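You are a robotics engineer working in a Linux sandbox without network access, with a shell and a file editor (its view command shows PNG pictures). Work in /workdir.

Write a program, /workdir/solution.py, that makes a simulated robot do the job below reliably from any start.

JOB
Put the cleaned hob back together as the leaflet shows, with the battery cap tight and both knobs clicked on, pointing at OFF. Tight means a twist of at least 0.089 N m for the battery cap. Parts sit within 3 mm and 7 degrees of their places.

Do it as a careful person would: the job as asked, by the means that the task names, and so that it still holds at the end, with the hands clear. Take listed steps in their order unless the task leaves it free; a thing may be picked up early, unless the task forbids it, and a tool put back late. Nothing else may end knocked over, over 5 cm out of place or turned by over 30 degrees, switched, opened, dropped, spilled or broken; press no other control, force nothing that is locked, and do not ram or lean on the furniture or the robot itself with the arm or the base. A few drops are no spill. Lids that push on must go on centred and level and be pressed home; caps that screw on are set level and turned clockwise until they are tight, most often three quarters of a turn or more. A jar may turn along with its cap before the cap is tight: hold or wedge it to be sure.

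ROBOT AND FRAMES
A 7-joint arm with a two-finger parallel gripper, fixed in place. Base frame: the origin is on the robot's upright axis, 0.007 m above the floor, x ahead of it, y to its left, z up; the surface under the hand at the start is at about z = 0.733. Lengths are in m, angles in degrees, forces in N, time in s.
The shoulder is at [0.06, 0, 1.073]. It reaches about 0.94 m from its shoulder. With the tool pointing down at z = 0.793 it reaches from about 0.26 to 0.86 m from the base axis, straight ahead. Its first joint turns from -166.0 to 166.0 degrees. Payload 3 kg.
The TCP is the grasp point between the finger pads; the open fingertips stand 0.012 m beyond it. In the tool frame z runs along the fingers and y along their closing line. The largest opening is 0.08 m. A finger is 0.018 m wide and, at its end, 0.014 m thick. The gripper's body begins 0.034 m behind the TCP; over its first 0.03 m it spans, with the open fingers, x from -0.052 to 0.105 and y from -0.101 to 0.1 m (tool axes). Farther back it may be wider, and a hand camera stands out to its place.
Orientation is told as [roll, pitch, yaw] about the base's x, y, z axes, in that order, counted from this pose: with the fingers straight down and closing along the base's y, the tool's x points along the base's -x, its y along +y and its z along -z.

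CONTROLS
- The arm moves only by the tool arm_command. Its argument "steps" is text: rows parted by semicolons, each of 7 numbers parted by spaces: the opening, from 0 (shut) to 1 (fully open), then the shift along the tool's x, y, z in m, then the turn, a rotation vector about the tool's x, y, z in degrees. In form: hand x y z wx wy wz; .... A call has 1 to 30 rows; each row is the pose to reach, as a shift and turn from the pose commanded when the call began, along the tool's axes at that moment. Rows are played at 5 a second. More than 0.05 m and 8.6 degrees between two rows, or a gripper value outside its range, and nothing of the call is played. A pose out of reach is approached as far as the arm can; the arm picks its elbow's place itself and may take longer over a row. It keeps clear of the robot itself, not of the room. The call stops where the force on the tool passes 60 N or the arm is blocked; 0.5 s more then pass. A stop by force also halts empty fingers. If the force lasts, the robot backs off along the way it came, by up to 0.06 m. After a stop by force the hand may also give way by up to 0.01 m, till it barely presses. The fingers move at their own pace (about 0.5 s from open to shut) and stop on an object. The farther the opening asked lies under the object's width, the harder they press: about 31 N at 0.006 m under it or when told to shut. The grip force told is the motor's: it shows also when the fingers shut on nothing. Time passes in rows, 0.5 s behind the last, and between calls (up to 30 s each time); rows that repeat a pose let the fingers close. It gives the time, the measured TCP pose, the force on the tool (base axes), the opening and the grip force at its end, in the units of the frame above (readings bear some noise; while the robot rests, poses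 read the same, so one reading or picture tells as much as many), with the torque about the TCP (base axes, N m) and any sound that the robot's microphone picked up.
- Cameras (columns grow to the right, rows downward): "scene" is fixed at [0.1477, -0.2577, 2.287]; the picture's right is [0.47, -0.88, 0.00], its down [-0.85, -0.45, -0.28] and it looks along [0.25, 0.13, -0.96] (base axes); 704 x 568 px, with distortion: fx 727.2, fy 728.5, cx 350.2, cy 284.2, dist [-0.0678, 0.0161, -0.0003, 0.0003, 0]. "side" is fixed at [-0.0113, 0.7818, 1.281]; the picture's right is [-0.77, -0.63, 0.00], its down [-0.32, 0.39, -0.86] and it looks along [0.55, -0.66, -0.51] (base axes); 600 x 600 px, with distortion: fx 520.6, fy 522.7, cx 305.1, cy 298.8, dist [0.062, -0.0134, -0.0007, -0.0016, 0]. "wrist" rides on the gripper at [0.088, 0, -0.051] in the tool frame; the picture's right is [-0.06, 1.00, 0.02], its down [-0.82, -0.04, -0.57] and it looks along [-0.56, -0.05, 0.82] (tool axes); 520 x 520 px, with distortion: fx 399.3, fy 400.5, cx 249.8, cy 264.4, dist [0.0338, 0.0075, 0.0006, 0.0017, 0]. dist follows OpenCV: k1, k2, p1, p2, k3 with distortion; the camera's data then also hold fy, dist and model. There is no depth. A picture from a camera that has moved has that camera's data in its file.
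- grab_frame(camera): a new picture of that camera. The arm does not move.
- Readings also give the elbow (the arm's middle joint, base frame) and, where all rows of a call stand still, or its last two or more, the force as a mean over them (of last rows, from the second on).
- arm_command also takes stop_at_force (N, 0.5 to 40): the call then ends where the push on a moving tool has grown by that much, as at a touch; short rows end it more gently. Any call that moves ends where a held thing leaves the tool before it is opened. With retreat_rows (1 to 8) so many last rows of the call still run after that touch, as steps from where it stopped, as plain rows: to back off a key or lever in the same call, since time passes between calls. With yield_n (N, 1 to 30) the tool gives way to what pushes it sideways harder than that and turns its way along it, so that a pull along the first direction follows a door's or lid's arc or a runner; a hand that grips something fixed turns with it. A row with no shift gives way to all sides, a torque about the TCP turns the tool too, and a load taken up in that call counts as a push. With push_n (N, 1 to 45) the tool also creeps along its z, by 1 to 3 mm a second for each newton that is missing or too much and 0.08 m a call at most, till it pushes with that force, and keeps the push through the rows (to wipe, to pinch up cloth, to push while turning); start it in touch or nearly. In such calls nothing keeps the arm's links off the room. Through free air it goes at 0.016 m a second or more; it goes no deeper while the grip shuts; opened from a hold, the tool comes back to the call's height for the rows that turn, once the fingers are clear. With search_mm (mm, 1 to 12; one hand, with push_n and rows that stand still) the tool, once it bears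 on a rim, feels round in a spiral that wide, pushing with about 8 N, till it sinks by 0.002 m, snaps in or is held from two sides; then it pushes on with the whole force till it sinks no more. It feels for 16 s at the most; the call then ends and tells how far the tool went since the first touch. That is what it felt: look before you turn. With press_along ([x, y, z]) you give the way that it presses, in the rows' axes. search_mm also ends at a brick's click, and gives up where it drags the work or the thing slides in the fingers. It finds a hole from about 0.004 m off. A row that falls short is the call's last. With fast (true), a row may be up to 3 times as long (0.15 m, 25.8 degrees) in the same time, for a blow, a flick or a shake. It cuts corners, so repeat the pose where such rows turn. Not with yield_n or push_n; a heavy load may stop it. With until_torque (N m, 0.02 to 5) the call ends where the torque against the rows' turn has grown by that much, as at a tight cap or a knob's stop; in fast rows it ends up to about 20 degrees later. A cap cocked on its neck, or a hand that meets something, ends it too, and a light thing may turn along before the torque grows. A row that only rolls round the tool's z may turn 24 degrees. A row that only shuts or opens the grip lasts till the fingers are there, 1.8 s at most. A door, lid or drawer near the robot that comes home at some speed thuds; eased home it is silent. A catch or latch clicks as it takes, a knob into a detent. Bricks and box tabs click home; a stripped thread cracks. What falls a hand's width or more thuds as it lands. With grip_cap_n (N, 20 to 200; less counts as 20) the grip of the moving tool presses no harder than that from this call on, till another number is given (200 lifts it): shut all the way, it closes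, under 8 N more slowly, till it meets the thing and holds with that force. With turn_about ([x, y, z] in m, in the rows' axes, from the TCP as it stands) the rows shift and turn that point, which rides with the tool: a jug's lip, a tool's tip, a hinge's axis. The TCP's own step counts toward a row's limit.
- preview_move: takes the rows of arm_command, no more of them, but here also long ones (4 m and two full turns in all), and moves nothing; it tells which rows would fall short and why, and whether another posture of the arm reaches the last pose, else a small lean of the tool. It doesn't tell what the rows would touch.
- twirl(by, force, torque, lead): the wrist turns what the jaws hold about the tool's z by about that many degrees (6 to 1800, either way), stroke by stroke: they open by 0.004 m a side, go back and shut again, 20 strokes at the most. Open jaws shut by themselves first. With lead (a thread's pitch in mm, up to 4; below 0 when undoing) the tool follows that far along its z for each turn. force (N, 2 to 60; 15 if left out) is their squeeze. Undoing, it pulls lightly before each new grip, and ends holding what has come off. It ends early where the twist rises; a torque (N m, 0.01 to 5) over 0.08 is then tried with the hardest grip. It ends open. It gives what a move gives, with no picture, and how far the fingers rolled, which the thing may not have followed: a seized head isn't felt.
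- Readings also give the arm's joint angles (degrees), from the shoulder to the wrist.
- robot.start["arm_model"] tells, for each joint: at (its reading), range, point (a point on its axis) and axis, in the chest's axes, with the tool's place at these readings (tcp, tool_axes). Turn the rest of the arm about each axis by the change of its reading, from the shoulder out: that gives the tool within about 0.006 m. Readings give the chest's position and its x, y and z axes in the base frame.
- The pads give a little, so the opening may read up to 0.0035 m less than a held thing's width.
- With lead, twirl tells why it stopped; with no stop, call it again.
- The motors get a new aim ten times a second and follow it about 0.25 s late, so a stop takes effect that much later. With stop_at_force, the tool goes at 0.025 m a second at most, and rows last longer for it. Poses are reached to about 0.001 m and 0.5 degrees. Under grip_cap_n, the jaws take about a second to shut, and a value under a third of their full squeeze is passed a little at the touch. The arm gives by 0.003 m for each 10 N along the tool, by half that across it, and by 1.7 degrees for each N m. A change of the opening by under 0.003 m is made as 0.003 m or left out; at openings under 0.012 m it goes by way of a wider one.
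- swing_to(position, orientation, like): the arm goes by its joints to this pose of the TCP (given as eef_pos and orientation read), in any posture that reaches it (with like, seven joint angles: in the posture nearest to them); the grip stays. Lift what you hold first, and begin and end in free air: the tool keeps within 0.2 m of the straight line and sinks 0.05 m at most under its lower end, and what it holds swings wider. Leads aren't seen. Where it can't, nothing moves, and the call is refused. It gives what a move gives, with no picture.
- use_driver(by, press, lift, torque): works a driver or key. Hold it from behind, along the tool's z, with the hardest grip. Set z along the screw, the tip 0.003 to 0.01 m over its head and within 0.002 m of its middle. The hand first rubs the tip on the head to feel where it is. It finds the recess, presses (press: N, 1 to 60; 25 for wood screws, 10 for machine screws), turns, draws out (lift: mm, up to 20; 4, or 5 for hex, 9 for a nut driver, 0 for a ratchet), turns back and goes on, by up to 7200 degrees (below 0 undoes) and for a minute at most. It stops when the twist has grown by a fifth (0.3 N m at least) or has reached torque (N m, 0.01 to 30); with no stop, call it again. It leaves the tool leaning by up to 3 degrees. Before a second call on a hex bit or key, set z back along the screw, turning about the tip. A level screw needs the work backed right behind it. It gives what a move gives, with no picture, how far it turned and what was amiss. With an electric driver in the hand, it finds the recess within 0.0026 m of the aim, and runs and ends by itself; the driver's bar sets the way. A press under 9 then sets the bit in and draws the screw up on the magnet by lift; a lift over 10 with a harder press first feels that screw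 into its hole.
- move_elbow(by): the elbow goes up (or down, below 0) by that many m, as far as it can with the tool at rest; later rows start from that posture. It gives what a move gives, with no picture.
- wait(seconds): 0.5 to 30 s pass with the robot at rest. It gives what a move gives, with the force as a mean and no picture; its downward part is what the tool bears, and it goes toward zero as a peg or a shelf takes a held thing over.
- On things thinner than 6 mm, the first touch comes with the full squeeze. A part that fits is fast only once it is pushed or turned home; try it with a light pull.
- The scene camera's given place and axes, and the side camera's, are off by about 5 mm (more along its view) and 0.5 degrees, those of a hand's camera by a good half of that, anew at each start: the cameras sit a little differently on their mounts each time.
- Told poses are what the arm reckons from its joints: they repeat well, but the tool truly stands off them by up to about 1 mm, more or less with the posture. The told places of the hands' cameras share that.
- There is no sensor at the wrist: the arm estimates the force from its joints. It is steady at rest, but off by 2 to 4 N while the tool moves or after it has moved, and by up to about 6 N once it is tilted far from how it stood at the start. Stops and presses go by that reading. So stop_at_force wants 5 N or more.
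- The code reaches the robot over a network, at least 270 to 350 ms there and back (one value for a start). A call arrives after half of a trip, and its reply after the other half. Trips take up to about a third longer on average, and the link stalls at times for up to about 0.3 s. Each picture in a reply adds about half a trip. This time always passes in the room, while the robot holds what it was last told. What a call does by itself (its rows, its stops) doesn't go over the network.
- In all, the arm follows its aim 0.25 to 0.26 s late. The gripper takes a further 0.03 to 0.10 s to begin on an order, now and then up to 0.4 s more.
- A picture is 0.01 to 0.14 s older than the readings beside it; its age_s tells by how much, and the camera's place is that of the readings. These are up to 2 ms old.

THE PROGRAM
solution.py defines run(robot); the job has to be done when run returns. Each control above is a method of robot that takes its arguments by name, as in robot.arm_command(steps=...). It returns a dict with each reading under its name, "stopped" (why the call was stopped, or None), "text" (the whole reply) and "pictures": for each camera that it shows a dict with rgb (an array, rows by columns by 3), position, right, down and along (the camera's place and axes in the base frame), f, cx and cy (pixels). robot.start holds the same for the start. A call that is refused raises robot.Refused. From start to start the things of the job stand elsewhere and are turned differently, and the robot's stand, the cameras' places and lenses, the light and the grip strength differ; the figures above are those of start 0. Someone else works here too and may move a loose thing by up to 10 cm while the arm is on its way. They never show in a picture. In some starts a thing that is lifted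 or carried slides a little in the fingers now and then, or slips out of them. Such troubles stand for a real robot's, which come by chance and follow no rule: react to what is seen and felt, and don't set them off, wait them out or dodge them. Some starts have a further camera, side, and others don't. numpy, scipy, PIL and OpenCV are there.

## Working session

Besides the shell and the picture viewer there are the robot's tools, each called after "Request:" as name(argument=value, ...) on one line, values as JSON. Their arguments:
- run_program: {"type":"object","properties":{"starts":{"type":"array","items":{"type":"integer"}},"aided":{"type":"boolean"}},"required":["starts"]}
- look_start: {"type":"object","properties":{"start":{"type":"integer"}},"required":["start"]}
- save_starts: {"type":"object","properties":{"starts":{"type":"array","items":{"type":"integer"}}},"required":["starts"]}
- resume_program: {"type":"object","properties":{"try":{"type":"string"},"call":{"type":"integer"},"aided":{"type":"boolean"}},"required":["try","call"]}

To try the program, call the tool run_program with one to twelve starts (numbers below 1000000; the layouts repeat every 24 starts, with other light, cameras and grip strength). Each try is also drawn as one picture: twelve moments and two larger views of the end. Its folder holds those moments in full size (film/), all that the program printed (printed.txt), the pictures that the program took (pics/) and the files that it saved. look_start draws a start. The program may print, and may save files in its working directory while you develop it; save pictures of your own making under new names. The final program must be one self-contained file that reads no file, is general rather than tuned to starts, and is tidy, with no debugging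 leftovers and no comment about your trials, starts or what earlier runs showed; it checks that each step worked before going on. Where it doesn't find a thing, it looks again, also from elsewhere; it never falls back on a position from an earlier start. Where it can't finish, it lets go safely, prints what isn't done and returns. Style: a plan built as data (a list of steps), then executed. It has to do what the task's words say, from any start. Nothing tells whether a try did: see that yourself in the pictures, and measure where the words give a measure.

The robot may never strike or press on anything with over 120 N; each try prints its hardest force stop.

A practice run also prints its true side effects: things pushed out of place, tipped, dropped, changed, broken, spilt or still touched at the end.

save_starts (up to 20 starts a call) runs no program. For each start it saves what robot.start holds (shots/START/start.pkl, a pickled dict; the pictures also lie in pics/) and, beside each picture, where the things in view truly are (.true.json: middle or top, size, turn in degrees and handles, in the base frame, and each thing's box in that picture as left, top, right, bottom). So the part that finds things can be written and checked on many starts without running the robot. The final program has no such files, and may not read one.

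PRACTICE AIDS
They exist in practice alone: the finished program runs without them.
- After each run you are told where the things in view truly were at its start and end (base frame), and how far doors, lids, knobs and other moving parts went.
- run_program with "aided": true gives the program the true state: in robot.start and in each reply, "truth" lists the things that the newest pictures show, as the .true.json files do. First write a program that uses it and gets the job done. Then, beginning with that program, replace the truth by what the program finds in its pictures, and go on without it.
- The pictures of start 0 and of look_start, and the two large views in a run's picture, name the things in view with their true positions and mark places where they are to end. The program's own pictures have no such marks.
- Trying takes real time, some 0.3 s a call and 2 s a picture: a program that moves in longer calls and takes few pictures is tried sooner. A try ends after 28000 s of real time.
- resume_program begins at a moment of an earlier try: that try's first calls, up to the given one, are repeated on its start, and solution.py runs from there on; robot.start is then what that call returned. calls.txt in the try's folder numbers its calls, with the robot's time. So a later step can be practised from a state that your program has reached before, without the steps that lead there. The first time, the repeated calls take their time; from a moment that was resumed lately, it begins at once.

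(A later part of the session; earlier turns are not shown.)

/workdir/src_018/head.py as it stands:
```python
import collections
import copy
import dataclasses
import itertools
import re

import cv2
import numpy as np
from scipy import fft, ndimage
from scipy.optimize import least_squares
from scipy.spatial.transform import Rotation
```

```bash
cd /workdir && cat src/head.py src/geo.py src/arm.py
```

```text
import collections
import contextlib
import copy
import dataclasses
import functools
import itertools
import re

import cv2
import numpy as np
from scipy import fft, ndimage
from scipy.optimize import least_squares
from scipy.spatial.transform import Rotation

# ---------------------------------------------------------------- geometry

DOWN = np.diag([-1.0, 1.0, -1.0])
UP = np.array([0.0, 0.0, 1.0])


def turn(axis, degrees):
    return Rotation.from_euler(axis, degrees, degrees=True).as_matrix()


def rotvec(vector):
    return Rotation.from_rotvec(vector).as_matrix()


def unit(v):
    return v / np.maximum(np.linalg.norm(v, axis=-1, keepdims=True), 1e-12)


def squared(v):
    return np.einsum("...k,...k->...", v, v)


def wrap(degrees, period=360.0):
    return (degrees + period / 2) % period - period / 2


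def heading(v):
    return float(np.degrees(np.arctan2(v[1], v[0])))


def apart(a, b):
    """Level distance between two points."""
    return float(np.hypot(a[0] - b[0], a[1] - b[1]))


class Pose:
    """A rigid placement: position p and axes R (as columns)."""

    def __init__(self, p=(0, 0, 0), R=np.eye(3)):
        self.p, self.R = np.array(p, float), np.array(R, float)

    def __matmul__(self, other):
        return Pose(self.p + self.R @ other.p, self.R @ other.R)

    def __call__(self, points):
        return np.asarray(points, float) @ self.R.T + self.p

    def inverse(self):
        return Pose(-self.R.T @ self.p, self.R.T)

    def shifted(self, by):
        return Pose(self.p + by, self.R)

    def at_height(self, z):
        return Pose([self.p[0], self.p[1], z], self.R)

    @property
    def yaw(self):
        return heading(self.R[:, 0])

    @property
    def tilt(self):
        return float(np.degrees(np.arccos(np.clip(self.R[2, 2], -1, 1))))


def level(p, yaw=0.0):
    return Pose(p, turn("z", yaw))


class Tube:
    """An upright cylinder, hollow if it has a bore."""

    def __init__(self, radius, z0, z1, bore=0.0, at=(0, 0)):
        self.radius, self.bore, self.z, self.at = radius, bore, (z0, z1), np.array(at, float)

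    def edges(self, eye):
        for r in filter(None, (self.radius, self.bore)):
            a = np.linspace(0, 2 * np.pi, int(np.clip(4 * r, 24, 120)), endpoint=False)
            for z in self.z:
                yield (np.c_[self.at + r * np.c_[np.cos(a), np.sin(a)], np.full(len(a), z)],
                       np.c_[-np.sin(a), np.cos(a), 0 * a])
        to_eye = eye[:2] - self.at
        if np.hypot(*to_eye) > self.radius:
            for side in (-1, 1):
                a = np.arctan2(to_eye[1], to_eye[0]) + side * np.arccos(self.radius / np.hypot(*to_eye))
                foot = self.at + self.radius * np.array([np.cos(a), np.sin(a)])
                yield line([*foot, self.z[0]], [*foot, self.z[1]])

    def hides(self, eye, rays, far):
        t = np.sort((np.array(self.z) - eye[2]) / (rays[:, 2:] + 1e-12), axis=1).clip(0, far)
        start, flat = eye[:2] - self.at, rays[:, :2]
        nearest = np.clip(-(flat @ start) / ((flat ** 2).sum(1) + 1e-12), t[:, 0], t[:, 1])
        off = [np.linalg.norm(start + flat * s[:, None], axis=1) for s in (nearest, t[:, 0], t[:, 1])]
        return (t[:, 0] < t[:, 1]) & (off[0] < self.radius) & (np.maximum(off[1], off[2]) > self.bore)


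class Block:
    """A box along the axes, between two opposite corners."""

    def __init__(self, a, b):
        self.corners = np.sort(np.array([a, b], float), axis=0)
        self.z = self.corners[:, 2]

    def edges(self, eye):
        for axis, i, j in itertools.product(range(3), (0, 1), (0, 1)):
            ends = self.corners.copy()
            ends[:, axis - 1], ends[:, axis - 2] = self.corners[i, axis - 1], self.corners[j, axis - 2]
            yield line(*ends)

    def hides(self, eye, rays, far):
        t = (self.corners[:, None] - eye) / (rays + 1e-12)
        return t.min(0).max(1).clip(0, far) < t.max(0).min(1).clip(0, far)


def box(xs, ys, zs):
    return np.array(list(itertools.product(xs, ys, zs)), float)


def skin(boxes, step):
    """Points all over the faces of boxes that are given by their corners."""
    found = []
    for corners in boxes:
        low, high = corners.min(0), corners.max(0)
        points = box(*(np.linspace(a, b, int((b - a) / step) + 2) for a, b in zip(low, high)))
        found.append(points[((points == low) | (points == high)).any(1)])
    return np.vstack(found)


def circle(radius, z, n=24):
    a = np.linspace(0, 2 * np.pi, n, endpoint=False)
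    return np.c_[radius * np.cos(a), radius * np.sin(a), np.full(n, z)]


def circles(radius, *heights):
    return np.vstack([circle(radius, z) for z in heights])


def line(a, b):
    """Points along a straight edge, with their tangents."""
    a, b = np.array(a, float), np.array(b, float)
    length = np.linalg.norm(b - a)
    n = int(min(length / 1.5, 40))
    s = np.linspace(0, 1, n + 2)[1:-1, None]
    return a + s * (b - a), np.tile(unit(b - a), (n, 1))


def hidden(solids, eye, points, far=1e3):
    """Which lines of sight meet a solid, up to far times the points' distance."""
    result = np.zeros(len(points), bool)
    for solid in solids:
        result |= solid.hides(eye, points - eye, far)
    return result


def outline(solids, eye):
    """Points on the solids' silhouette, with the directions that lead out of it."""
    points, tangents = map(np.vstack, zip(*(edge for solid in solids for edge in solid.edges(eye))))
    across = unit(np.cross(points - eye, tangents))
    ahead, behind = (hidden(solids, eye, points + s * across) for s in (0.06, -0.06))
    keep = ahead != behind
    return points[keep], np.where(ahead[:, None], -across, across)[keep]


# ---------------------------------------------------------------- pictures

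class View:
    """A picture with its camera; mount corrects the camera's told place."""

    def __init__(self, picture, mount=Pose()):
        self.rgb = np.asarray(picture["rgb"], np.float32)
        self.smooth = cv2.GaussianBlur(self.rgb, (0, 0), 0.7)
        u, _, vt = np.linalg.svd(np.array([picture[k] for k in ("right", "down", "along")], float).T)
        self.told = Pose(picture["position"], u @ vt)
        self.pose = self.told @ mount
        self.focal = np.array([picture["f"], picture.get("fy", picture["f"])])
        self.middle = np.array([picture["cx"], picture["cy"]])
        self.dist = np.array(picture.get("dist", np.zeros(5)), float)
        self.free = np.pad(np.ones(np.subtract(self.rgb.shape[:2], 6), np.uint8), 3)
        self.screens = []

    def distort(self, xy):
        k1, k2, p1, p2, k3 = self.dist
        x, y = xy[..., 0], xy[..., 1]
        r2 = np.minimum(x * x + y * y, 2.0)
        radial = 1 + r2 * (k1 + r2 * (k2 + r2 * k3))
        return np.stack([x * radial + 2 * p1 * x * y + p2 * (r2 + 2 * x * x),
                         y * radial + p1 * (r2 + 2 * y * y) + 2 * p2 * x * y], -1)

    def project(self, points, pose=None):
        local = (pose or self.pose).inverse()(points)
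        xy = np.where(local[..., 2:] > 1e-3, local[..., :2] / np.maximum(local[..., 2:], 1e-3), 9.0)
        return self.distort(xy.clip(-9, 9)) * self.focal + self.middle

    def on_level(self, pixels, z):
        """Where the pixels' lines of sight meet the height z."""
        seen = (np.asarray(pixels, float) - self.middle) / self.focal
        xy = seen
        for _ in range(6):
            xy = xy + seen - self.distort(xy)
        rays = np.concatenate([xy, np.ones_like(xy[..., :1])], -1) @ self.pose.R.T
        return self.pose.p + rays * (z - self.pose.p[2]) / np.minimum(rays[..., 2:], -1e-3)

    def colours(self, pixels):
        pixels = np.asarray(pixels, np.float32)
        grid = pixels if pixels.ndim == 3 else pixels[None]
        found = cv2.remap(self.smooth, grid, None, cv2.INTER_LINEAR, borderMode=cv2.BORDER_REPLICATE)
        return found.reshape(*pixels.shape[:-1], 3)

    def shows(self, pixels):
        """Which pixels lie in the picture and clear of the robot."""
        rows, columns = self.free.shape
        u, v = np.rint(pixels[..., 0]).astype(int), np.rint(pixels[..., 1]).astype(int)
        return self.free[v.clip(0, rows - 1), u.clip(0, columns - 1)] > 0

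    def behind(self, *bodies):
        """This view without what the convex bodies, given by their corners, cover."""
        view = copy.copy(self)
        view.free = self.free.copy()
        for corners in bodies:
            points = (corners[:, None] + np.linspace(0, 1, 9)[:, None, None, None] * (corners - corners[:, None]))
            local = self.pose.inverse()(points.reshape(-1, 3))
            local = local[np.abs(local[:, :2]).max(1) < 5 * local[:, 2]]
            if len(local):
                hull = cv2.convexHull(np.rint(self.project(local, Pose())).astype(np.int32))
                cv2.polylines(cv2.fillConvexPoly(view.free, hull, 0), [hull], True, 0, 9)
        return view

    def past(self, screens):
        """This view with things, as (solids, pose), that hide what lies beyond them."""
        view = copy.copy(self)
        view.screens = self.screens + screens
        return view

    def find_edges(self, pixels, normals, reach):
        """The offset along each normal of the clearest edge nearby, and its contrast."""
        s = np.arange(-reach - 1.5, reach + 1.6, 0.5)
        along = normals[:, ::-1] * [1, -1]
        profile = sum(self.colours((pixels + k * along)[:, None] + s[:, None] * normals[:, None])
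                      for k in (-1, 0, 1)) / 3
        slope = np.linalg.norm(profile[:, 4:] - profile[:, :-4], axis=2)
        s = s[2:-2]
        peak = (slope[:, 1:-1] >= slope[:, 2:]) & (slope[:, 1:-1] >= slope[:, :-2])
        merit = peak * slope[:, 1:-1] * (1 - 0.5 * (s[1:-1] / reach) ** 2)
        best, each = merit.argmax(1), np.arange(len(pixels))
        a, b, c = (slope[each, best + k] for k in range(3))
        return s[best + 1] + np.clip(0.25 * (a - c) / (a - 2 * b + c - 1e-6), -0.5, 0.5), b * peak[each, best]
# ---------------------------------------------------------------- the arm

SHOULDER = np.array([0.06, 0.0, 1.073])
UPPER_ARM, FOREARM, FOREARM_KINK = 0.3266, 0.3928, 12.1
FOLDED, STRETCHED = 0.16, UPPER_ARM + FOREARM
FULL_GAP = 0.08
TWIST_MIDDLE, TWIST_RANGE = 45.0, 152.0
HAND = [box(*spans) / 1000 for spans in (
    ((-20, 20), (-102, 102), (-100, -34)), ((-52, -28), (-17, 17), (-83, -45)), ((75, 114), (-20, 20), (-78, -42)),
    ((30, 85), (-20, 20), (-95, -65)), ((-62, 44), (-62, 44), (-160, -100)))]


def azimuth(p):
    return heading(np.asarray(p) - SHOULDER)


def around(angle, radius, z):
    return np.r_[SHOULDER[:2] + turn("z", angle)[:2, 0] * radius, z]


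def facing(yaw, pitch=0.0, roll=0.0):
    """Tool axes; a pitch above 0 raises the camera's side of the hand."""
    return turn("z", yaw) @ turn("x", roll) @ turn("y", pitch) @ DOWN


def unfold(tool):
    """A tool pose as position, lean and yaw, with the yaw on the wrist's own branch."""
    axis = np.cross(-UP, tool.R[:, 2])
    lean = unit(axis) * np.arctan2(np.linalg.norm(axis), -tool.R[2, 2])
    middle = azimuth(tool.p) + TWIST_MIDDLE
    yaw = middle + wrap(Pose(R=rotvec(-lean) @ tool.R @ DOWN).yaw - middle)
    return np.r_[tool.p, np.degrees(lean[:2]), yaw]


def fold(numbers):
    return Pose(numbers[:3], rotvec(np.radians([*numbers[3:5], 0])) @ facing(numbers[5]))


def twist(tool):
    return unfold(tool)[5] - azimuth(tool.p)


def wrist(tool):
    """Where the forearm ends."""
    z = tool.R[:, 2]
    to_flange = tool.p - 0.207 * z - SHOULDER
    return SHOULDER + to_flange - 0.088 * unit(to_flange - z * (to_flange @ z))


def slack(tool):
    """How much farther the arm could stretch or fold at this tool pose."""
    span = np.linalg.norm(wrist(tool) - SHOULDER)
    return min(STRETCHED - span, span - FOLDED)


def cramped(tool):
    """Whether the arm, with its elbow on top, has to fold up or wring its wrist to lean the tool like this."""
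    x, _, z = tool.R.T
    if z[2] < -0.95:
        return False
    to_wrist = wrist(tool) - SHOULDER
    span = np.linalg.norm(to_wrist)
    bend = np.arccos(min((span ** 2 + FOREARM ** 2 - UPPER_ARM ** 2) / (2 * span * FOREARM), 1))
    dip = np.degrees(bend - np.arcsin(to_wrist[2] / span)) + FOREARM_KINK
    forearm, _, over_forearm = turn("yz", [dip, heading(to_wrist)]).T
    link = unit(forearm - z * (forearm @ z))
    last_joint = twist(tool) + wrap(heading([-x @ link, np.cross(link, x) @ z]) - twist(tool))
    return span < 0.225 or z @ over_forearm > -0.2 or abs(last_joint - TWIST_MIDDLE) > TWIST_RANGE


def fingers(gap):
    """The fingers as boxes in the tool frame."""
    pieces = ((0.009, 0.0135, -0.007, 0.012), (0.01, 0.021, -0.014, -0.007), (0.011, 0.027, -0.036, -0.014))
    return [box((-half, half), (side * gap / 2, side * (gap / 2 + thick)), z)
            for half, thick, *z in pieces for side in (-1, 1)]


class Setback(Exception):
    """Something didn't go as it should."""


class Arm:
    """Moves the tool through poses given in the base frame."""

    def __init__(self, robot):
        self.robot, self.reading, self.gap = robot, robot.start, FULL_GAP
        self.aim = self.pose
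        self.sounds = []

    @property
    def pose(self):
        return Pose(self.reading["eef_pos"], turn("xyz", self.reading["orientation"]) @ DOWN)

    @property
    def force(self):
        return np.array(self.reading["contact_force"])

    @property
    def opening(self):
        return self.reading["opening"]

    def told(self, words):
        return words in self.reading["text"]

    def call(self, control, **arguments):
        try:
            self.reading = {**self.reading, **getattr(self.robot, control)(**arguments)}
        except self.robot.Refused as refusal:
            raise Setback(f"{control} was refused: {refusal}") from refusal
        self.sounds += re.findall(r"\w+", " ".join(re.findall("heard:(.*)", self.reading["text"])))
        return self.reading

    def play(self, poses, **options):
        """One call through the poses; tells whether it ran to its end."""
        rows = []
        for pose in poses:
            change = self.aim.inverse() @ pose
            row = (self.gap / FULL_GAP, *change.p, *Rotation.from_matrix(change.R).as_rotvec(degrees=True))
            rows.append(" ".join(f"{value:.5f}" for value in row))
        if self.call("arm_command", steps=";".join(rows), **options)["stopped"] or self.told("out of reach"):
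            self.aim = self.pose
            return False
        self.aim = poses[-1]
        miss = self.aim.inverse() @ self.pose
        if np.linalg.norm(miss.p) < 0.004 and self.force[2] < 3 and np.linalg.norm(self.force) < 7:
            # The commanded pose is never told, so its estimate is drawn toward the readings.
            self.aim = self.aim @ Pose(0.6 * miss.p, rotvec(0.3 * Rotation.from_matrix(miss.R).as_rotvec()))
        return True

    def move(self, *goals, step=0.04, **options):
        """Goes through the goals in straight lines; tells whether it arrived."""
        poses, here = [], unfold(self.aim)
        for goal in map(unfold, goals):
            way = goal - here
            n = int(max(np.linalg.norm(way[:3]) / step, (np.hypot(*way[3:5]) + abs(way[5])) / 7.5)) + 1
            poses += [fold(here + way * k / n) for k in range(1, n + 1)]
            here = goal
        return all(self.play(poses[k:k + 22], **options) for k in range(0, len(poses), 22))

    def grip(self, gap):
        self.gap = float(np.clip(gap, 0, FULL_GAP))
        self.play([self.aim] * 2)
        return self.opening

    def swing(self, goal):
        """Goes by the joints, through free air, into the posture with the elbow on top."""
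        self.call("swing_to", position=goal.p.tolist(),
                  orientation=Rotation.from_matrix(goal.R @ DOWN).as_euler("xyz", degrees=True).tolist(),
                  like=[azimuth(wrist(goal)), 10, 0, 110, 0, 50, float(-twist(goal))])
        self.aim = self.pose
```

```bash
cd /workdir && cat src/hobmodel.py src/parts.py src/fit.py
```

```text
# ---------------------------------------------------------------- the hob, in mm at full size

USUAL_PLATE_HEIGHT = 0.81
BODY = Block((-220, -145, -70), (220, 145, 0))
LEFT_BURNER, RIGHT_BURNER = (-105, 40), (105, 40)
LEFT_SPINDLE, RIGHT_SPINDLE = (-105, -108), (105, -108)
BATTERY_TUBE = (0, -108)
SPARE_PLACES = [(-168, -100, 0), (168, -100, 0)]
LEG = 84.5
SOCKETS = [(x + i * LEG, y + j * LEG) for x, y in (LEFT_BURNER, RIGHT_BURNER) for i in (-1, 1) for j in (-1, 1)]
HOB_MARKS = ([Tube(9.3, 0, 4.8, 5.8, at) for at in SOCKETS] + [Tube(10.8, 0, 12, 0, BATTERY_TUBE)]
             + [Tube(2.85, 0, 14, 0, at) for at in (LEFT_SPINDLE, RIGHT_SPINDLE)]
             + [Tube(8.5, 5, 18, 0, at) for at in (LEFT_BURNER, RIGHT_BURNER)])
HOB_SOLIDS = [BODY, *HOB_MARKS, Tube(38.5, 0, 5, 0, LEFT_BURNER), Tube(30.5, 0, 5, 0, RIGHT_BURNER),
              Tube(3, 0, 27, 0, (-105, 6)), Tube(3, 0, 27, 0, (105, 14))]
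# ---------------------------------------------------------------- the parts, in mm at full size

# Ranges of log red/green and log blue/green against the hob's white, and of log brightness against the ground.
PAINTS = {"black": ((-0.15, -0.17, -9), (0.15, 0.13, -0.3)), "grey": ((-0.08, -0.1, -0.4), (0.08, 0.1, 9)),
          "white": ((-0.16, -0.08, -0.15), (0.08, 0.2, 9)), "blue": ((-9, 0.08, -9), (0.06, 9, 0.2)),
          "brass": ((0.04, -9, -1.2), (0.45, -0.33, 9)), "green": ((-9, -0.6, -9), (0.04, -0.13, 0.3)),
          "red": ((0.5, -0.25, -9), (9, 9, 9))}
ALL_ROUND, SQUARELY = range(0, 360, 5), range(0, 360, 90)
TOPPLING = (0, 25, 50, 72)


@dataclasses.dataclass(eq=False)
class Hold:
    """A way to pinch a part."""
    width: float
    tips: float             # the fingertips' height over the part's underside
    spare: float = 5        # room beside each open finger
    at: tuple = (0, 0)      # the pinch's offset from the part's axis, across and along the closing line
    yaws: tuple = ALL_ROUND
    roll: float = 0
    cost: float = 0

    def fits(self, scale):
        return self.width * scale < FULL_GAP - 0.0045

    def gap(self, scale, spare=None):
        return min(self.width * scale + (spare or self.spare) / 500, FULL_GAP)

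    def tool(self, scale, yaw, pitch):
        """The tool's pose in the part's frame."""
        sin, cos = np.sin(np.radians(pitch)), np.cos(np.radians(pitch))
        over_tips = np.array([max(0.012 * sin - 0.009 * cos, 0), 0, 0.012 * cos + 0.009 * abs(sin)])
        place = np.array([*self.at, self.tips]) * scale + turn("x", self.roll) @ over_tips
        return Pose(turn("z", yaw) @ place, facing(yaw, pitch, self.roll))


@dataclasses.dataclass(eq=False)
class Kind:
    """One kind of part. Its origin is the middle of its underside."""
    name: str
    radius: float
    layers: list            # groups of solids that stand out from each other in a picture; the body is first
    rims: list              # round edges seen from above: (radius, height)
    paints: list            # (colour, points on the surface); the main one is first
    holds: list
    entry: float            # how high over its seat it can first meet something
    mark: tuple = None      # what shows its turn: (points, 1 if light or -1 if dark)
    period: int = 0         # the turn after which it looks the same; 0 if it is round
    droop: float = 0        # how far it sags in the pinch, in degrees
    sink: float = 0         # how far it slides into its seat by itself, where the fingers can't follow
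    nests: bool = False     # whether its seat is in the part beneath
    waist: float = 0        # the height at which it is pinched when it has fallen over
    leans: tuple = ()       # the tilts at which it may then be let go, best first; from 90 on it stays lying

    @property
    def solids(self):
        return [solid for layer in self.layers for solid in layer]

    @property
    def height(self):
        return max(solid.z[1] for solid in self.solids)

    @property
    def hull(self):
        return np.vstack([circle(self.radius, z) for z in (0, self.height)])

    @property
    def plain_layers(self):
        return self.layers[:1] if self.mark else self.layers

    def edges(self):
        return np.vstack([points for solid in self.layers[0] for points, _ in solid.edges(UP)])

    @property
    def middle(self):
        return self.height / 2 * UP

    def flipped(self, pose, scale):
        """The pose upside down, with much the same outline."""
        return pose @ Pose(sum(self.solids[0].z) * scale * UP, turn("y", 180))

    def attitudes(self):
        """Axes in which it may come to rest after a fall, so close together that its outline differs little."""
        step = 360 / np.hypot(self.radius, self.height / 2) ** 0.9
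        for tilt in np.arange(0, 135 if self.height > self.radius else 3.1 * step, step):
            for toward in np.linspace(0, 360, 1 + int(360 * np.sin(np.radians(tilt)) / step), endpoint=False):
                for yaw in np.arange(0, min(self.period, 180), 1.3 * step) if self.angular else [0]:
                    yield turn("zyz", [yaw - toward, tilt, toward])

    @property
    def angular(self):
        return any(isinstance(solid, Block) for solid in self.layers[0])


def bowl(name, hole):
    wall = [Tube(72, 12, 13.3, 70), Tube(70.5, 8, 12, 66), Tube(67.5, 1, 8, 63), Tube(64, 0, 1.3, hole)]
    return Kind(name, 72, [wall], rims=[(72, 13), (hole, 5)],
                paints=[("blue", circle(hole + 6, 1.3)), ("blue", circle(68, 12))],
                holds=[Hold(3.6, 6, at=(0, -68.3 * side), roll=14 * side) for side in (-1, 1)], entry=65, droop=17)


def head(name, radius):
    collar, notch = radius - 14.5, Block((-4.3, -radius, 14), (4.3, 8.2 - radius, 14.1))
    body = [Tube(radius + 0.7, 0, 13), Tube(collar, 13, 19, collar - 2.5)]
    beside_notch = [yaw for yaw in ALL_ROUND if abs(wrap(yaw, 180)) >= 30]
    return Kind(name, radius, [body, [Tube(9.15, 14, 14.1)], [Tube(9.15, -0.1, 0)], [notch]],
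                rims=[(radius, 13), (9.15, 13)],
                paints=[("grey", circles(radius - 5, 0, 14)), ("grey", circle(collar - 1, 19))],
                holds=[Hold(2 * radius, 2.5, yaws=beside_notch), Hold(2 * collar, 14.7, 4, cost=60)], entry=23,
                mark=(box((-2, 0, 2), (2 - radius, 5 - radius), (14,)), -1), period=360, waist=6.5, leans=TOPPLING)


def ring(name, radius):
    wall, top = (Tube(radius, z, 11.6, radius - 4.5) for z in (0, 11.5))
    return Kind(name, radius, [[wall], [top]], rims=[(radius, 13), (radius - 4.5, 13)],
                paints=[("brass", circle(radius - 2.2, 11.6))],
                holds=[Hold(2 * radius, 2), Hold(2 * radius, 6, 3, cost=30)], entry=8, nests=True,
                waist=6, leans=TOPPLING)


def cap(name, radius):
    return Kind(name, radius, [[Tube(radius, 7, 14.6), Tube(radius - 8.5, 0, 7)]], rims=[(radius, 13)],
                paints=[("black", circles(radius - 2.5, 7, 14.6)), ("black", circle(9, 14.6))],
                holds=[Hold(2 * radius, 2.5), Hold(2 * radius, 8, 3, cost=30)], entry=5, sink=5,
                waist=11, leans=TOPPLING)


def support():
    solids = [Tube(3.75, 0, 21, at=at) for at in itertools.product((-LEG, LEG), repeat=2)]
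    side = [((-87.75, 81.25, 20.5), (87.75, 87.75, 29.5)), ((-3.25, 28.5, 47.7), (3.25, 87.5, 56.8)),
            ((-3.25, 78.5, 29), (3.25, 87.5, 48))]
    solids += [Block(*level((0, 0, 0), yaw)(corners)) for yaw in SQUARELY for corners in side]
    return Kind("pan support", 124, [solids], rims=[], paints=[], entry=8, period=90,
                holds=[Hold(6.5, 41, 8, at=(x, 0), yaws=SQUARELY) for x in (-40, 40)])


def knob():
    body = [Tube(17.9, 0, 8.4), Block((-5.3, -16.5, 7), (5.3, 16.5, 25.7))]
    stripe = box((0,), (6, 9, 12), (25.8,))
    return Kind("knob", 18, [body, [Block((-1.8, 3, 25.7), (1.8, 15, 25.8))]], rims=[(18, 5)],
                paints=[("black", circles(14, 0, 8.4)), ("white", stripe)],
                holds=[Hold(33, 10, yaws=(0, 180)), Hold(36, 1.5, cost=20), Hold(10.6, 16, yaws=(90, 270), cost=30)],
                entry=13, mark=(stripe, 1), period=360, waist=7, leans=(0, 20, 30, 40, 126))


def battery():
    return Kind("battery", 7, [[Tube(6.9, 0, 48.7)]], rims=[(7, 48)], entry=26, sink=18,
                paints=[("green", circle(7, 9)), ("white", circle(3, 48.7))],
                holds=[Hold(14, 26, 8), Hold(14, 37, 5, cost=30)], waist=33, leans=(0, 90))


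def battery_cap():
    return Kind("battery cap", 15, [[Tube(15, 0, 23.2)], [Tube(12, -0.1, 0)]], rims=[(15, 23)], entry=13, sink=2.5,
                paints=[("red", np.vstack([circle(11, 23.2), circle(15.1, 12)]))],
                holds=[Hold(30, 3), Hold(30, 9, cost=15)], waist=14, leans=(0, 20, 90))


WIDE_BOWL, NARROW_BOWL = bowl("wide-holed drip bowl", 40.7), bowl("narrow-holed drip bowl", 32.7)
LARGE_HEAD, SMALL_HEAD = head("large burner head", 38.3), head("small burner head", 30.3)
LARGE_RING, SMALL_RING = ring("large flame ring", 29.5), ring("small flame ring", 21.5)
LARGE_CAP, SMALL_CAP = cap("large burner cap", 29.6), cap("small burner cap", 21.7)
BATTERY, BATTERY_CAP, KNOB, SUPPORT = battery(), battery_cap(), knob(), support()
# ---------------------------------------------------------------- fitting shapes to pictures

def traced(view, layers, pose, scale):
    """The visible outline points of a shape's layers, with their pixels and picture normals."""
    eye = pose.inverse()(view.pose.p) / scale
    found = []
    for layer in layers:
        points, out = outline(layer, eye)
        others = [solid for other in layers if other is not layer for solid in other]
        clear = ~hidden(others, eye, points + 0.1 * out, far=0.996)
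        found.append((points[clear], out[clear]))
    points, out = map(np.vstack, zip(*found))
    pixels = view.project(pose(points * scale))
    normals = unit(view.project(pose((points + 0.1 * out) * scale)) - pixels)
    shown = view.shows(pixels)
    for solids, place in view.screens:
        local = place.inverse()
        shown &= ~hidden(solids, local(view.pose.p) / scale, (local @ pose)(points * scale) / scale, far=0.987)
    return points[shown], pixels[shown], normals[shown]


def grain(image):
    """Edge directions as complex numbers at twice their angle, about 1 long at a clear edge."""
    logs = np.log(image + 12)
    slope = cv2.Sobel(logs, -1, 1, 0, scale=1 / 8) + 1j * cv2.Sobel(logs, -1, 0, 1, scale=1 / 8)
    doubled = (slope ** 2).sum(2)
    return doubled / (np.abs(doubled) + 0.07 ** 2)


def best_shift(view, pixels, normals, reach):
    """The shift in pixels that lays an outline best on the picture's edges."""
    field = np.pad(grain(view.smooth), reach)
    total = np.zeros((2 * reach + 1,) * 2)
    for (u, v), (nx, ny) in zip(np.rint(pixels).astype(int), normals):
        total += (field[v:v + 2 * reach + 1, u:u + 2 * reach + 1] * complex(nx, -ny) ** 2).real
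    return np.array(np.unravel_index(cv2.GaussianBlur(total, (0, 0), 1).argmax(), total.shape))[::-1] - reach


WIDE, NARROW = (6, 4, 3, 2, 2), (2, 2, 2)

Fit = collections.namedtuple("Fit", "pose scale mount support points latest")


def fit(views, layers, pose, scale, spread, search=0, mount=None, reaches=WIDE):
    """Fits a shape's outline to the views.

    spread tells how far these may be off: position (3, mm), turn (3, degrees), and then, if
    given, size (percent) and the camera's mount (3 mm, 3 degrees). Those at 0 are held.
    reaches tells for each round how many pixels from the outline an edge is looked for.
    The result's support is the share of the outline that lies on an edge; latest is that of the last view.
    """
    spread = np.pad(np.array(spread, float), (0, 13 - len(spread)))
    free = spread > 0

    def state(x):
        change = np.zeros(13)
        change[free] = x * spread[free]
        return (Pose(pose.p + change[:3] / 1000, rotvec(np.radians(change[3:6])) @ pose.R),
                scale * (1 + change[6] / 100),
                mount and mount @ Pose(change[7:10] / 1000, rotvec(np.radians(change[10:]))))

    def misses(x, matches):
        where, size, fix = state(x)
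        return np.concatenate([((view.project(where(points * size), fix and view.told @ fix) - edges)
                                * normals).sum(1) for view, points, edges, normals, _ in matches])

    x = np.zeros(free.sum())
    for round_, reach in enumerate(reaches):
        where, size, fix = state(x)
        matches = []
        for view in views:
            if fix:
                view.pose = view.told @ fix
            points, pixels, normals = traced(view, layers, where, size)
            if len(points) < 12:
                continue
            if search and round_ == 0:
                pixels = pixels + best_shift(view, pixels, normals, search)
            offsets, contrast = view.find_edges(pixels, normals, reach)
            matches.append((view, points, pixels + offsets[:, None] * normals, normals, contrast))
        if not matches:
            return Fit(pose, scale, mount, 0.0, 0, 0.0)
        contrast = np.concatenate([match[-1] for match in matches])
        weights = np.clip((contrast - 5) / 30, 0, 1)

        def residuals(x):
            off = misses(x, matches) / (reach / 4)
            return np.r_[0.5 * weights * np.sign(off) * np.sqrt(np.log1p(off ** 2)), x]

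        x = least_squares(residuals, x, max_nfev=12).x
    met = (np.abs(misses(x, matches)) < 1.0) & (contrast > 12)
    return Fit(*state(x), met.mean(), len(met), met[-len(matches[-1][1]):].mean())


def best_fit(views, layers, pose, scale, spread, search=0):
    """The best of the fits from the pose itself and of those that first search so many pixels around."""
    return max((fit(views, layers, pose, scale, spread, pixels, reaches=reaches)
                for pixels in {0, search} for reaches in (WIDE, NARROW)),
               key=lambda result: result.support)


# ---------------------------------------------------------------- finding the hob

class Grid:
    """Square cells over a level patch; rows run along y and columns along x."""

    def __init__(self, low, high, cell):
        self.low, self.cell = np.array(low[:2], float), cell
        self.xy = np.stack(np.meshgrid(*(np.arange(low[k], high[k], cell) for k in (0, 1))), -1)
        self.shape = self.xy.shape[:2]

    def index(self, points):
        column, row = np.moveaxis(np.rint((points[..., :2] - self.low) / self.cell).astype(int), -1, 0)
        return row.clip(0, self.shape[0] - 1), column.clip(0, self.shape[1] - 1)

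    def picture(self, view, z):
        """The view laid out on the height z: the window that it covers, its colours, the cells it shows."""
        corners = view.on_level(np.array([[0, 0], [0, 1], [1, 0], [1, 1]]) * view.free.shape[::-1], z)
        rows, columns = (np.arange(k.min(), k.max() + 1) for k in self.index(corners))
        nodes = np.stack(np.meshgrid(*(np.arange(k[0] - 4.5, k[-1] + 12, 8) for k in (columns, rows))), -1)
        pixels = view.project(np.dstack([self.low + nodes * self.cell, np.full(nodes.shape[:2], z)]))
        pixels = cv2.resize(pixels.astype(np.float32), None, fx=8, fy=8)[8:8 + len(rows), 8:8 + len(columns)]
        return (np.s_[rows[0]:rows[-1] + 1, columns[0]:columns[-1] + 1], view.colours(pixels),
                cv2.remap(view.free, pixels, None, cv2.INTER_NEAREST) > 0)


def peaks(score, least, spacing, most):
    rows, columns = np.nonzero((score == ndimage.maximum_filter(score, spacing)) & (score > least))
    best = np.argsort(-score[rows, columns])[:most]
    return rows[best], columns[best]


def dark_spots(view, z):
    """Where the view shows dark round spots of a socket's size, taken to lie at the height z."""
    middle = view.on_level(view.middle, z)
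    grid = Grid(middle - 0.36, middle + 0.36, 0.001)
    window, image, shown = grid.picture(view, z)
    light = cv2.GaussianBlur(np.log(image.mean(2) + 10), (0, 0), 1.0)

    def toward(angle, radius):
        return np.roll(light, (round(radius * np.sin(angle)), round(radius * np.cos(angle))), (0, 1))

    score = np.min([toward(a, 14) - toward(a, 7) for a in np.radians(np.arange(0, 360, 30))], axis=0)
    return grid.xy[window][peaks(score * shown, 0.2, 21, 14)] @ [1, 1j]


def find_hob(views):
    """The hob's rough pose and scale, from the pattern of its sockets and battery tube."""
    pattern = np.array([*SOCKETS, BATTERY_TUBE]) @ [1, 1j]
    spots = [dark_spots(view, USUAL_PLATE_HEIGHT) for view in views]
    pooled = np.concatenate(spots)
    best = None
    for a, b in (pair for seen in spots for pair in itertools.combinations(seen, 2)):
        for m, n in itertools.permutations(pattern, 2):
            factor = (a - b) / (m - n)
            if abs(m - n) < 120 or not 0.00085 < abs(factor) < 0.00112:
                continue
            origin = a - factor * m
            off = np.abs(origin + factor * pattern[:, None] - pooled)
            met = off.min(1) < 0.012
            score = met.sum() + 0.1 * np.exp(-(off / 0.008) ** 2).sum()
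            if met[-1] and met.sum() >= 7 and (best is None or score > best[0]):
                yaw = np.degrees(np.angle(factor))
                best = score, level([origin.real, origin.imag, USUAL_PLATE_HEIGHT], yaw), abs(factor)
    return best and best[1:]
```

```bash
cd /workdir && cat src/find.py src/room.py
```

```text
# ---------------------------------------------------------------- finding the parts

def usual_colour(views, pose, scale, points, solids=()):
    """The median colour of a shape's points, where they are in sight."""
    seen = []
    for view in views:
        pixels = view.project(pose(points * scale))
        shown = view.shows(pixels) & ~hidden(solids, pose.inverse()(view.pose.p) / scale, points, far=0.998)
        seen.extend(view.colours(pixels)[shown])
    return np.median(seen, axis=0) + 6 if len(seen) > 2 else None


def showing(views, point):
    """The views that show a point, nearest first."""
    return sorted((view for view in views if view.shows(view.project(point))),
                  key=lambda view: np.linalg.norm(view.pose.p - point))


def turned_to_mark(views, kind, pose, scale):
    """The pose turned about the part's axis till its mark, if it has one, lies where the views show it."""
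    if not kind.mark:
        return pose
    points, sign = kind.mark
    turns = turn("z", np.arange(0, 360, 3))
    places = pose(np.einsum("aij,nj->ani", turns, points) * scale)
    score = np.zeros(len(turns))
    for view in views:
        if pose.inverse()(view.pose.p)[2] > kind.height * scale:
            pixels = view.project(places)
            blue = np.log(view.colours(pixels)[..., 2] + 10)
            score += sign * ((blue - np.median(blue)) * view.shows(pixels)).mean(1)
    return pose @ Pose(R=turns[score.argmax()])


def paints_match(views, kind, pose, scale, white, ground):
    """Tells for each of a part's colours whether the views show it."""
    for paint, points in kind.paints:
        colour = usual_colour(views, pose, scale, points, kind.solids)
        if colour is None or ground is None:
            yield False
            continue
        red, green, blue = np.log(colour / white)
        tone = np.array([red - green, blue - green, np.log(colour[1] / ground[1])])
        yield (tone > PAINTS[paint][0]).all() and (tone < PAINTS[paint][1]).all()


class Finder:
    """Finds parts that stand upright on a level patch, in a set of views."""

    def __init__(self, views, low, high, floor, scale, white):
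        self.views, self.floor, self.scale, self.white = views, floor, scale, white
        self.grid = Grid(low, high, 1.5 * scale)
        self.fields = {}

    def field(self, height):
        """The edges that the views agree on at a height in mm over the floor."""
        if height not in self.fields:
            total, count = np.zeros(self.grid.shape, np.complex64), np.full(self.grid.shape, 0.5, np.float32)
            for view in self.views:
                window, image, shown = self.grid.picture(view, self.floor + height * self.scale)
                total[window] += grain(image) * shown
                count[window] += shown
            self.fields[height] = total / count
        return self.fields[height]

    def match(self, height, points, normals, blur):
        """How well the edges follow an outline, for each place of its middle."""
        half = int(np.abs(points[:, :2]).max() / 1.5) + 6
        kernel = np.zeros((2 * half + 1,) * 2, np.complex64)
        columns, rows = np.rint(points[:, :2] / 1.5).astype(int).T + half
        np.add.at(kernel, (rows, columns), (normals[:, :2] @ [1, 1j]) ** 2 / len(points))
        return sum(cv2.filter2D(part(self.field(height)), -1, cv2.GaussianBlur(part(kernel), (0, 0), blur))
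                   for part in (np.real, np.imag))

    def candidates(self, kind):
        if kind.rims:
            yaws = [0]
            scores = [sum(self.match(z, circle(r, 0, 200), circle(1, 0, 200), 0.5) for r, z in kind.rims)]
        else:
            yaws = range(0, kind.period, 3)
            points, normals = outline(kind.solids, 1e4 * UP + 1)
            frame = points[:, 2] < kind.middle[2] + 2
            scores = [self.match(23, points[frame] @ turn("z", -yaw), normals[frame] @ turn("z", -yaw), 1.5) for yaw in yaws]
        best = np.argmax(scores, axis=0)
        return [level([*self.grid.xy[cell], self.floor], yaws[best[cell]])
                for cell in zip(*peaks(np.max(scores, axis=0), 0.05, 15, 25 if kind.paints else 5))]

    def find(self, kind):
        """The fits of all parts of this kind, best first."""
        found = []
        for pose in self.candidates(kind):
            views = showing(self.views, pose.p)[:4]
            pose = turned_to_mark(views, kind, pose, self.scale)
            ground = usual_colour(views, pose, self.scale, circle(kind.radius + 12, 0), kind.solids)
            if all(paints_match(views, kind, pose, self.scale, self.white, ground)):
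                result = best_fit(views, kind.layers, pose, self.scale, [2, 2, 0, 0, 0, 5 * bool(kind.period)], 6)
                if result.support > 0.56:
                    found.append(result)
        found.sort(key=lambda result: -result.support)
        return [a for k, a in enumerate(found) if all(apart(a.pose.p, b.pose.p) > 0.02 for b in found[:k])]


def askew_candidates(views, kind, centre, heights, scale):
    """Poses in any attitude, near a point, whose outline follows the views' edges; best first."""
    half = (kind.radius + 90) * scale
    grid = Grid(centre - half, centre + half * 0.999, half / 72)
    cells = np.dstack([grid.xy, np.zeros(grid.shape)])
    spectra = fft.fft2(np.array([[grain(view.colours(pixels)) * view.shows(pixels) for view in views
                                  for pixels in [view.project(cells + z * UP)]] for z in heights], np.complex64))
    spectra *= np.exp(-(4 * np.hypot(*np.meshgrid(*map(fft.fftfreq, grid.shape)))) ** 2)
    found = []
    for axes in kind.attitudes():
        pose = Pose(centre, axes) @ Pose(-kind.middle * scale)
        kernels = np.zeros(spectra.shape[1:], np.complex64)
        for view, kernel in zip(views, kernels):
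            _, pixels, normals = traced(view, kind.plain_layers, pose, scale)
            points, beside = (view.on_level(pixels + k * normals[:, ::-1] * [1, -1], centre[2]) for k in (0, 1))
            np.add.at(kernel, grid.index(points), -(unit(beside - points) @ [1, 1j, 0]) ** 2 / max(len(points), 1))
        score = fft.fftshift(fft.ifft2(np.einsum("zvij,vij->zij", spectra, fft.fft2(kernels).conj())).real, (1, 2))
        for row, column in zip(*peaks(score.max(0), 0, 11, 4)):
            middle = [*grid.xy[row, column], heights[score[:, row, column].argmax()]]
            found.append((score[:, row, column].max(), pose.shifted(middle - centre)))
    return [pose for _, pose in sorted(found, key=lambda pair: -pair[0])]


def find_askew(views, kind, centre, heights, scale, white, taken, rests):
    """The best fit of a part that rests anyhow near a point, but not at one of the taken places."""
    likely = (pose for pose in askew_candidates(views, kind, centre, heights, scale)
              if all(np.linalg.norm(pose.p - place) > 0.02 for place in taken)
              and next(paints_match(views, kind, pose, scale, white, 0.8 * white), True))
    results = []
    for pose in itertools.islice(likely, 9):
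        pose = best_fit(views, kind.plain_layers, pose, scale, [4, 4, 4, 10, 10, 10]).pose
        twins = [best_fit(views, kind.layers, turned_to_mark(views, kind, twin, scale), scale, [3, 3, 3, 6, 6, 6])
                 for twin in (pose, kind.flipped(pose, scale))
                 if next(paints_match(views, kind, twin, scale, white, 0.8 * white), True)]
        twins = [twin for twin in twins if rests(twin.pose)]
        results += sorted(twins, key=lambda twin: twin.points * (twin.support - 0.5 - twin.pose.tilt / 4000))[-1:]
    return max(results, key=lambda result: result.support, default=None)
# ---------------------------------------------------------------- keeping clear

TABLE_AREA = (-0.2, -0.95), (1.15, 1.0)
MARGIN_COSTS = {0: 1000, 2: 40, 4: 20, 8: 8, 14: 3}
HAND_SKIN = skin(HAND, 0.008)
FOREARM_SKIN = skin([box((-0.15, 0.04), (-0.11, 0.11), (-0.06, -0.06))], 0.012)


def raised_points(views, floor):
    """Points on whatever stands over the floor: where the views agree on a pattern at one height."""
    grid = Grid(*TABLE_AREA, 0.0025)
    best, sharp, heights = np.zeros((3, *grid.shape), np.float32)
    for z in floor + np.arange(0, 0.3, 0.004):
        total = np.zeros((*grid.shape, 3), np.float32)
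        own, count = np.zeros((2, *grid.shape), np.float32)
        for view in views:
            window, image, shown = grid.picture(view, z)
            logs = np.log(image + 12)
            pattern = logs - cv2.blur(logs, (5, 5))
            shown = cv2.erode(shown.astype(np.uint8), np.ones((7, 7)))
            pattern *= (shown / np.sqrt(cv2.blur(squared(pattern), (7, 7)) + 0.06 ** 2))[..., None]
            total[window] += pattern
            own[window] += squared(pattern)
            count[window] += shown
        agreement = (squared(total) - own) / (np.maximum(count * (count - 1), 6) + 1)
        wide = cv2.blur(agreement, (7, 7))
        better = wide > best
        best[better], sharp[better], heights[better] = wide[better], cv2.blur(agreement, (3, 3))[better], z
    keep = (best > 0.35) & (sharp > 0.55) & (heights > floor + 0.02)
    keep &= ndimage.uniform_filter(keep.astype(float), 25) > 0.09
    return np.c_[grid.xy[keep], heights[keep]]


def leaflet_points(points, floor):
    """The board that leans back from the robot, made whole, since its blank margins show no pattern."""
    points = points[squared(points[:, :2] - SHOULDER[:2]) < 0.96 ** 2]
    if len(points) < 300:
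        return points
    a, b, c = np.random.default_rng(0).choice(points, (3, 4000))
    normals = unit(np.cross(b - a, c - a))
    leaning = (np.abs(np.abs(normals[:, 2]) - 0.5) < 0.2) & ((a * normals)[:, :2].sum(1) * normals[:, 2] < 0)
    on = points[max((np.abs((points - p) @ n) < 0.005 for p, n in zip(a[leaning], normals[leaning])),
                    key=np.count_nonzero, default=[])]
    if len(on) < 300:
        return points
    for _ in range(3):
        middle = on.mean(0)
        normal = np.linalg.svd(on - middle, full_matrices=False)[2][2]
        along = unit(np.cross(UP, normal))
        on = on[np.argsort(on @ along)]
        stretch = np.cumsum(np.diff(on @ along, prepend=-9) > 0.012)
        on = on[stretch == np.bincount(stretch).argmax()]
    rise = np.cross(normal, along)
    left, right = (on[[0, -1]] - middle) @ along
    board = box(np.arange(left - 0.006, right + 0.006, 0.0014), np.arange(0, 0.3, 0.002) + floor - middle[2], (0,))
    return middle + board @ np.array([along, rise / rise[2], normal])


class Room:
    """The heights of all that stands on the table, for keeping the arm clear of it."""

    grid = Grid(*TABLE_AREA, 0.002)

    def __init__(self, heights):
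        self.widened = {}
        for margin in MARGIN_COSTS:
            disc = cv2.getStructuringElement(cv2.MORPH_ELLIPSE, (margin + 1,) * 2)
            self.widened[margin] = cv2.dilate(heights, disc)

    @classmethod
    def stamp(cls, heights, solids, pose, scale, radius):
        """Raises the heights to the tops of the solids."""
        rows, columns = cls.grid.index(pose.p + np.array([[-1], [1]]) * (radius * scale + 0.004))
        window = np.s_[rows[0]:rows[1], columns[0]:columns[1]]
        xy = cls.grid.xy[window].reshape(-1, 2)
        feet = level(pose.p, pose.yaw).inverse()(np.c_[xy, np.full(len(xy), pose.p[2])]) / scale
        for solid in solids:
            under = hidden([solid], 1e5 * UP, feet).reshape(heights[window].shape)
            heights[window] = np.maximum(heights[window], under * (pose.p[2] + solid.z[1] * scale))

    def overlap(self, points, margin):
        """How far the points would have to rise to pass all things at a margin in mm."""
        return (self.widened[margin][self.grid.index(points)] - points[:, 2]).max()

    @staticmethod
    def body(tool):
        return np.vstack([tool(HAND_SKIN), level(wrist(tool), azimuth(wrist(tool)))(FOREARM_SKIN)])

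    def cost(self, tool, finger_skin):
        """How awkward a tool pose is: 1000 or more where it can't be taken."""
        off_middle = abs(twist(tool) - TWIST_MIDDLE)
        if slack(tool) < 0 or off_middle > TWIST_RANGE:
            return 1000
        tips, body = tool(finger_skin), self.body(tool)
        cost = off_middle / 100 + 60 * max(1 - slack(tool) / 0.015, 0) ** 2 + 150 * cramped(tool)
        for margin, weight in MARGIN_COSTS.items():
            cost += weight * sum([self.overlap(tips, margin) > 0, self.overlap(body, margin) > -margin / 1000])
        return cost

    def route(self, start, goal, gap, load=None):
        """Poses that lead up, over and down to the goal. A load (points in the tool frame) is kept over bare ground."""
        carried = np.vstack(fingers(gap) + ([] if load is None else [load]))
        ends = np.array([[azimuth(t.p), apart(t.p, SHOULDER), t.p[2], *unfold(t)[3:]] for t in (start, goal)])
        detours = [np.minimum(ends, [np.inf, limit, *[np.inf] * 4]) for limit in (1.0, 0.72, 0.62, 0.5)]
        if load is not None:
            for radius, first, last in itertools.product(np.arange(0.3, 0.73, 0.06), (0, 0.3), (0.5, 0.8, 1)):
                detours.append(ends[0] + np.outer([first, last], ends[1] - ends[0]))
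                detours[-1][:, 1] = radius
        routes = []
        for detour in detours:
            stops = [ends[0], *detour, ends[1]]
            way = [row for a, b in zip(stops, stops[1:]) for row in np.linspace(
                a, b, int(np.ceil((np.abs(b - a) / [2.5, 0.02, 1, 5, 5, 6]).max())) + 1)[1:]]
            poses = [start] + [fold(np.r_[around(*row[:3]), row[3:]]) for row in way]
            height = 0.015 + max(t.p[2] + self.overlap(np.vstack([t(carried), self.body(t)]), 14) for t in poses)
            poses = [t.at_height(max(height, t.p[2])) for t in poses]
            short = min(slack(start), slack(goal), 0.01) - min(map(slack, poses))
            cost = height + 100 * max(short, 0) + 0.001 * len(poses) + 0.01 * sum(map(cramped, poses))
            if load is not None:
                cost += 0.005 * sum(np.ptp(self.widened[4][self.grid.index(t(load))]) > 0.008 for t in poses)
            routes.append((cost, poses + [goal]))
        return min(routes, key=lambda route: route[0])[1]
```

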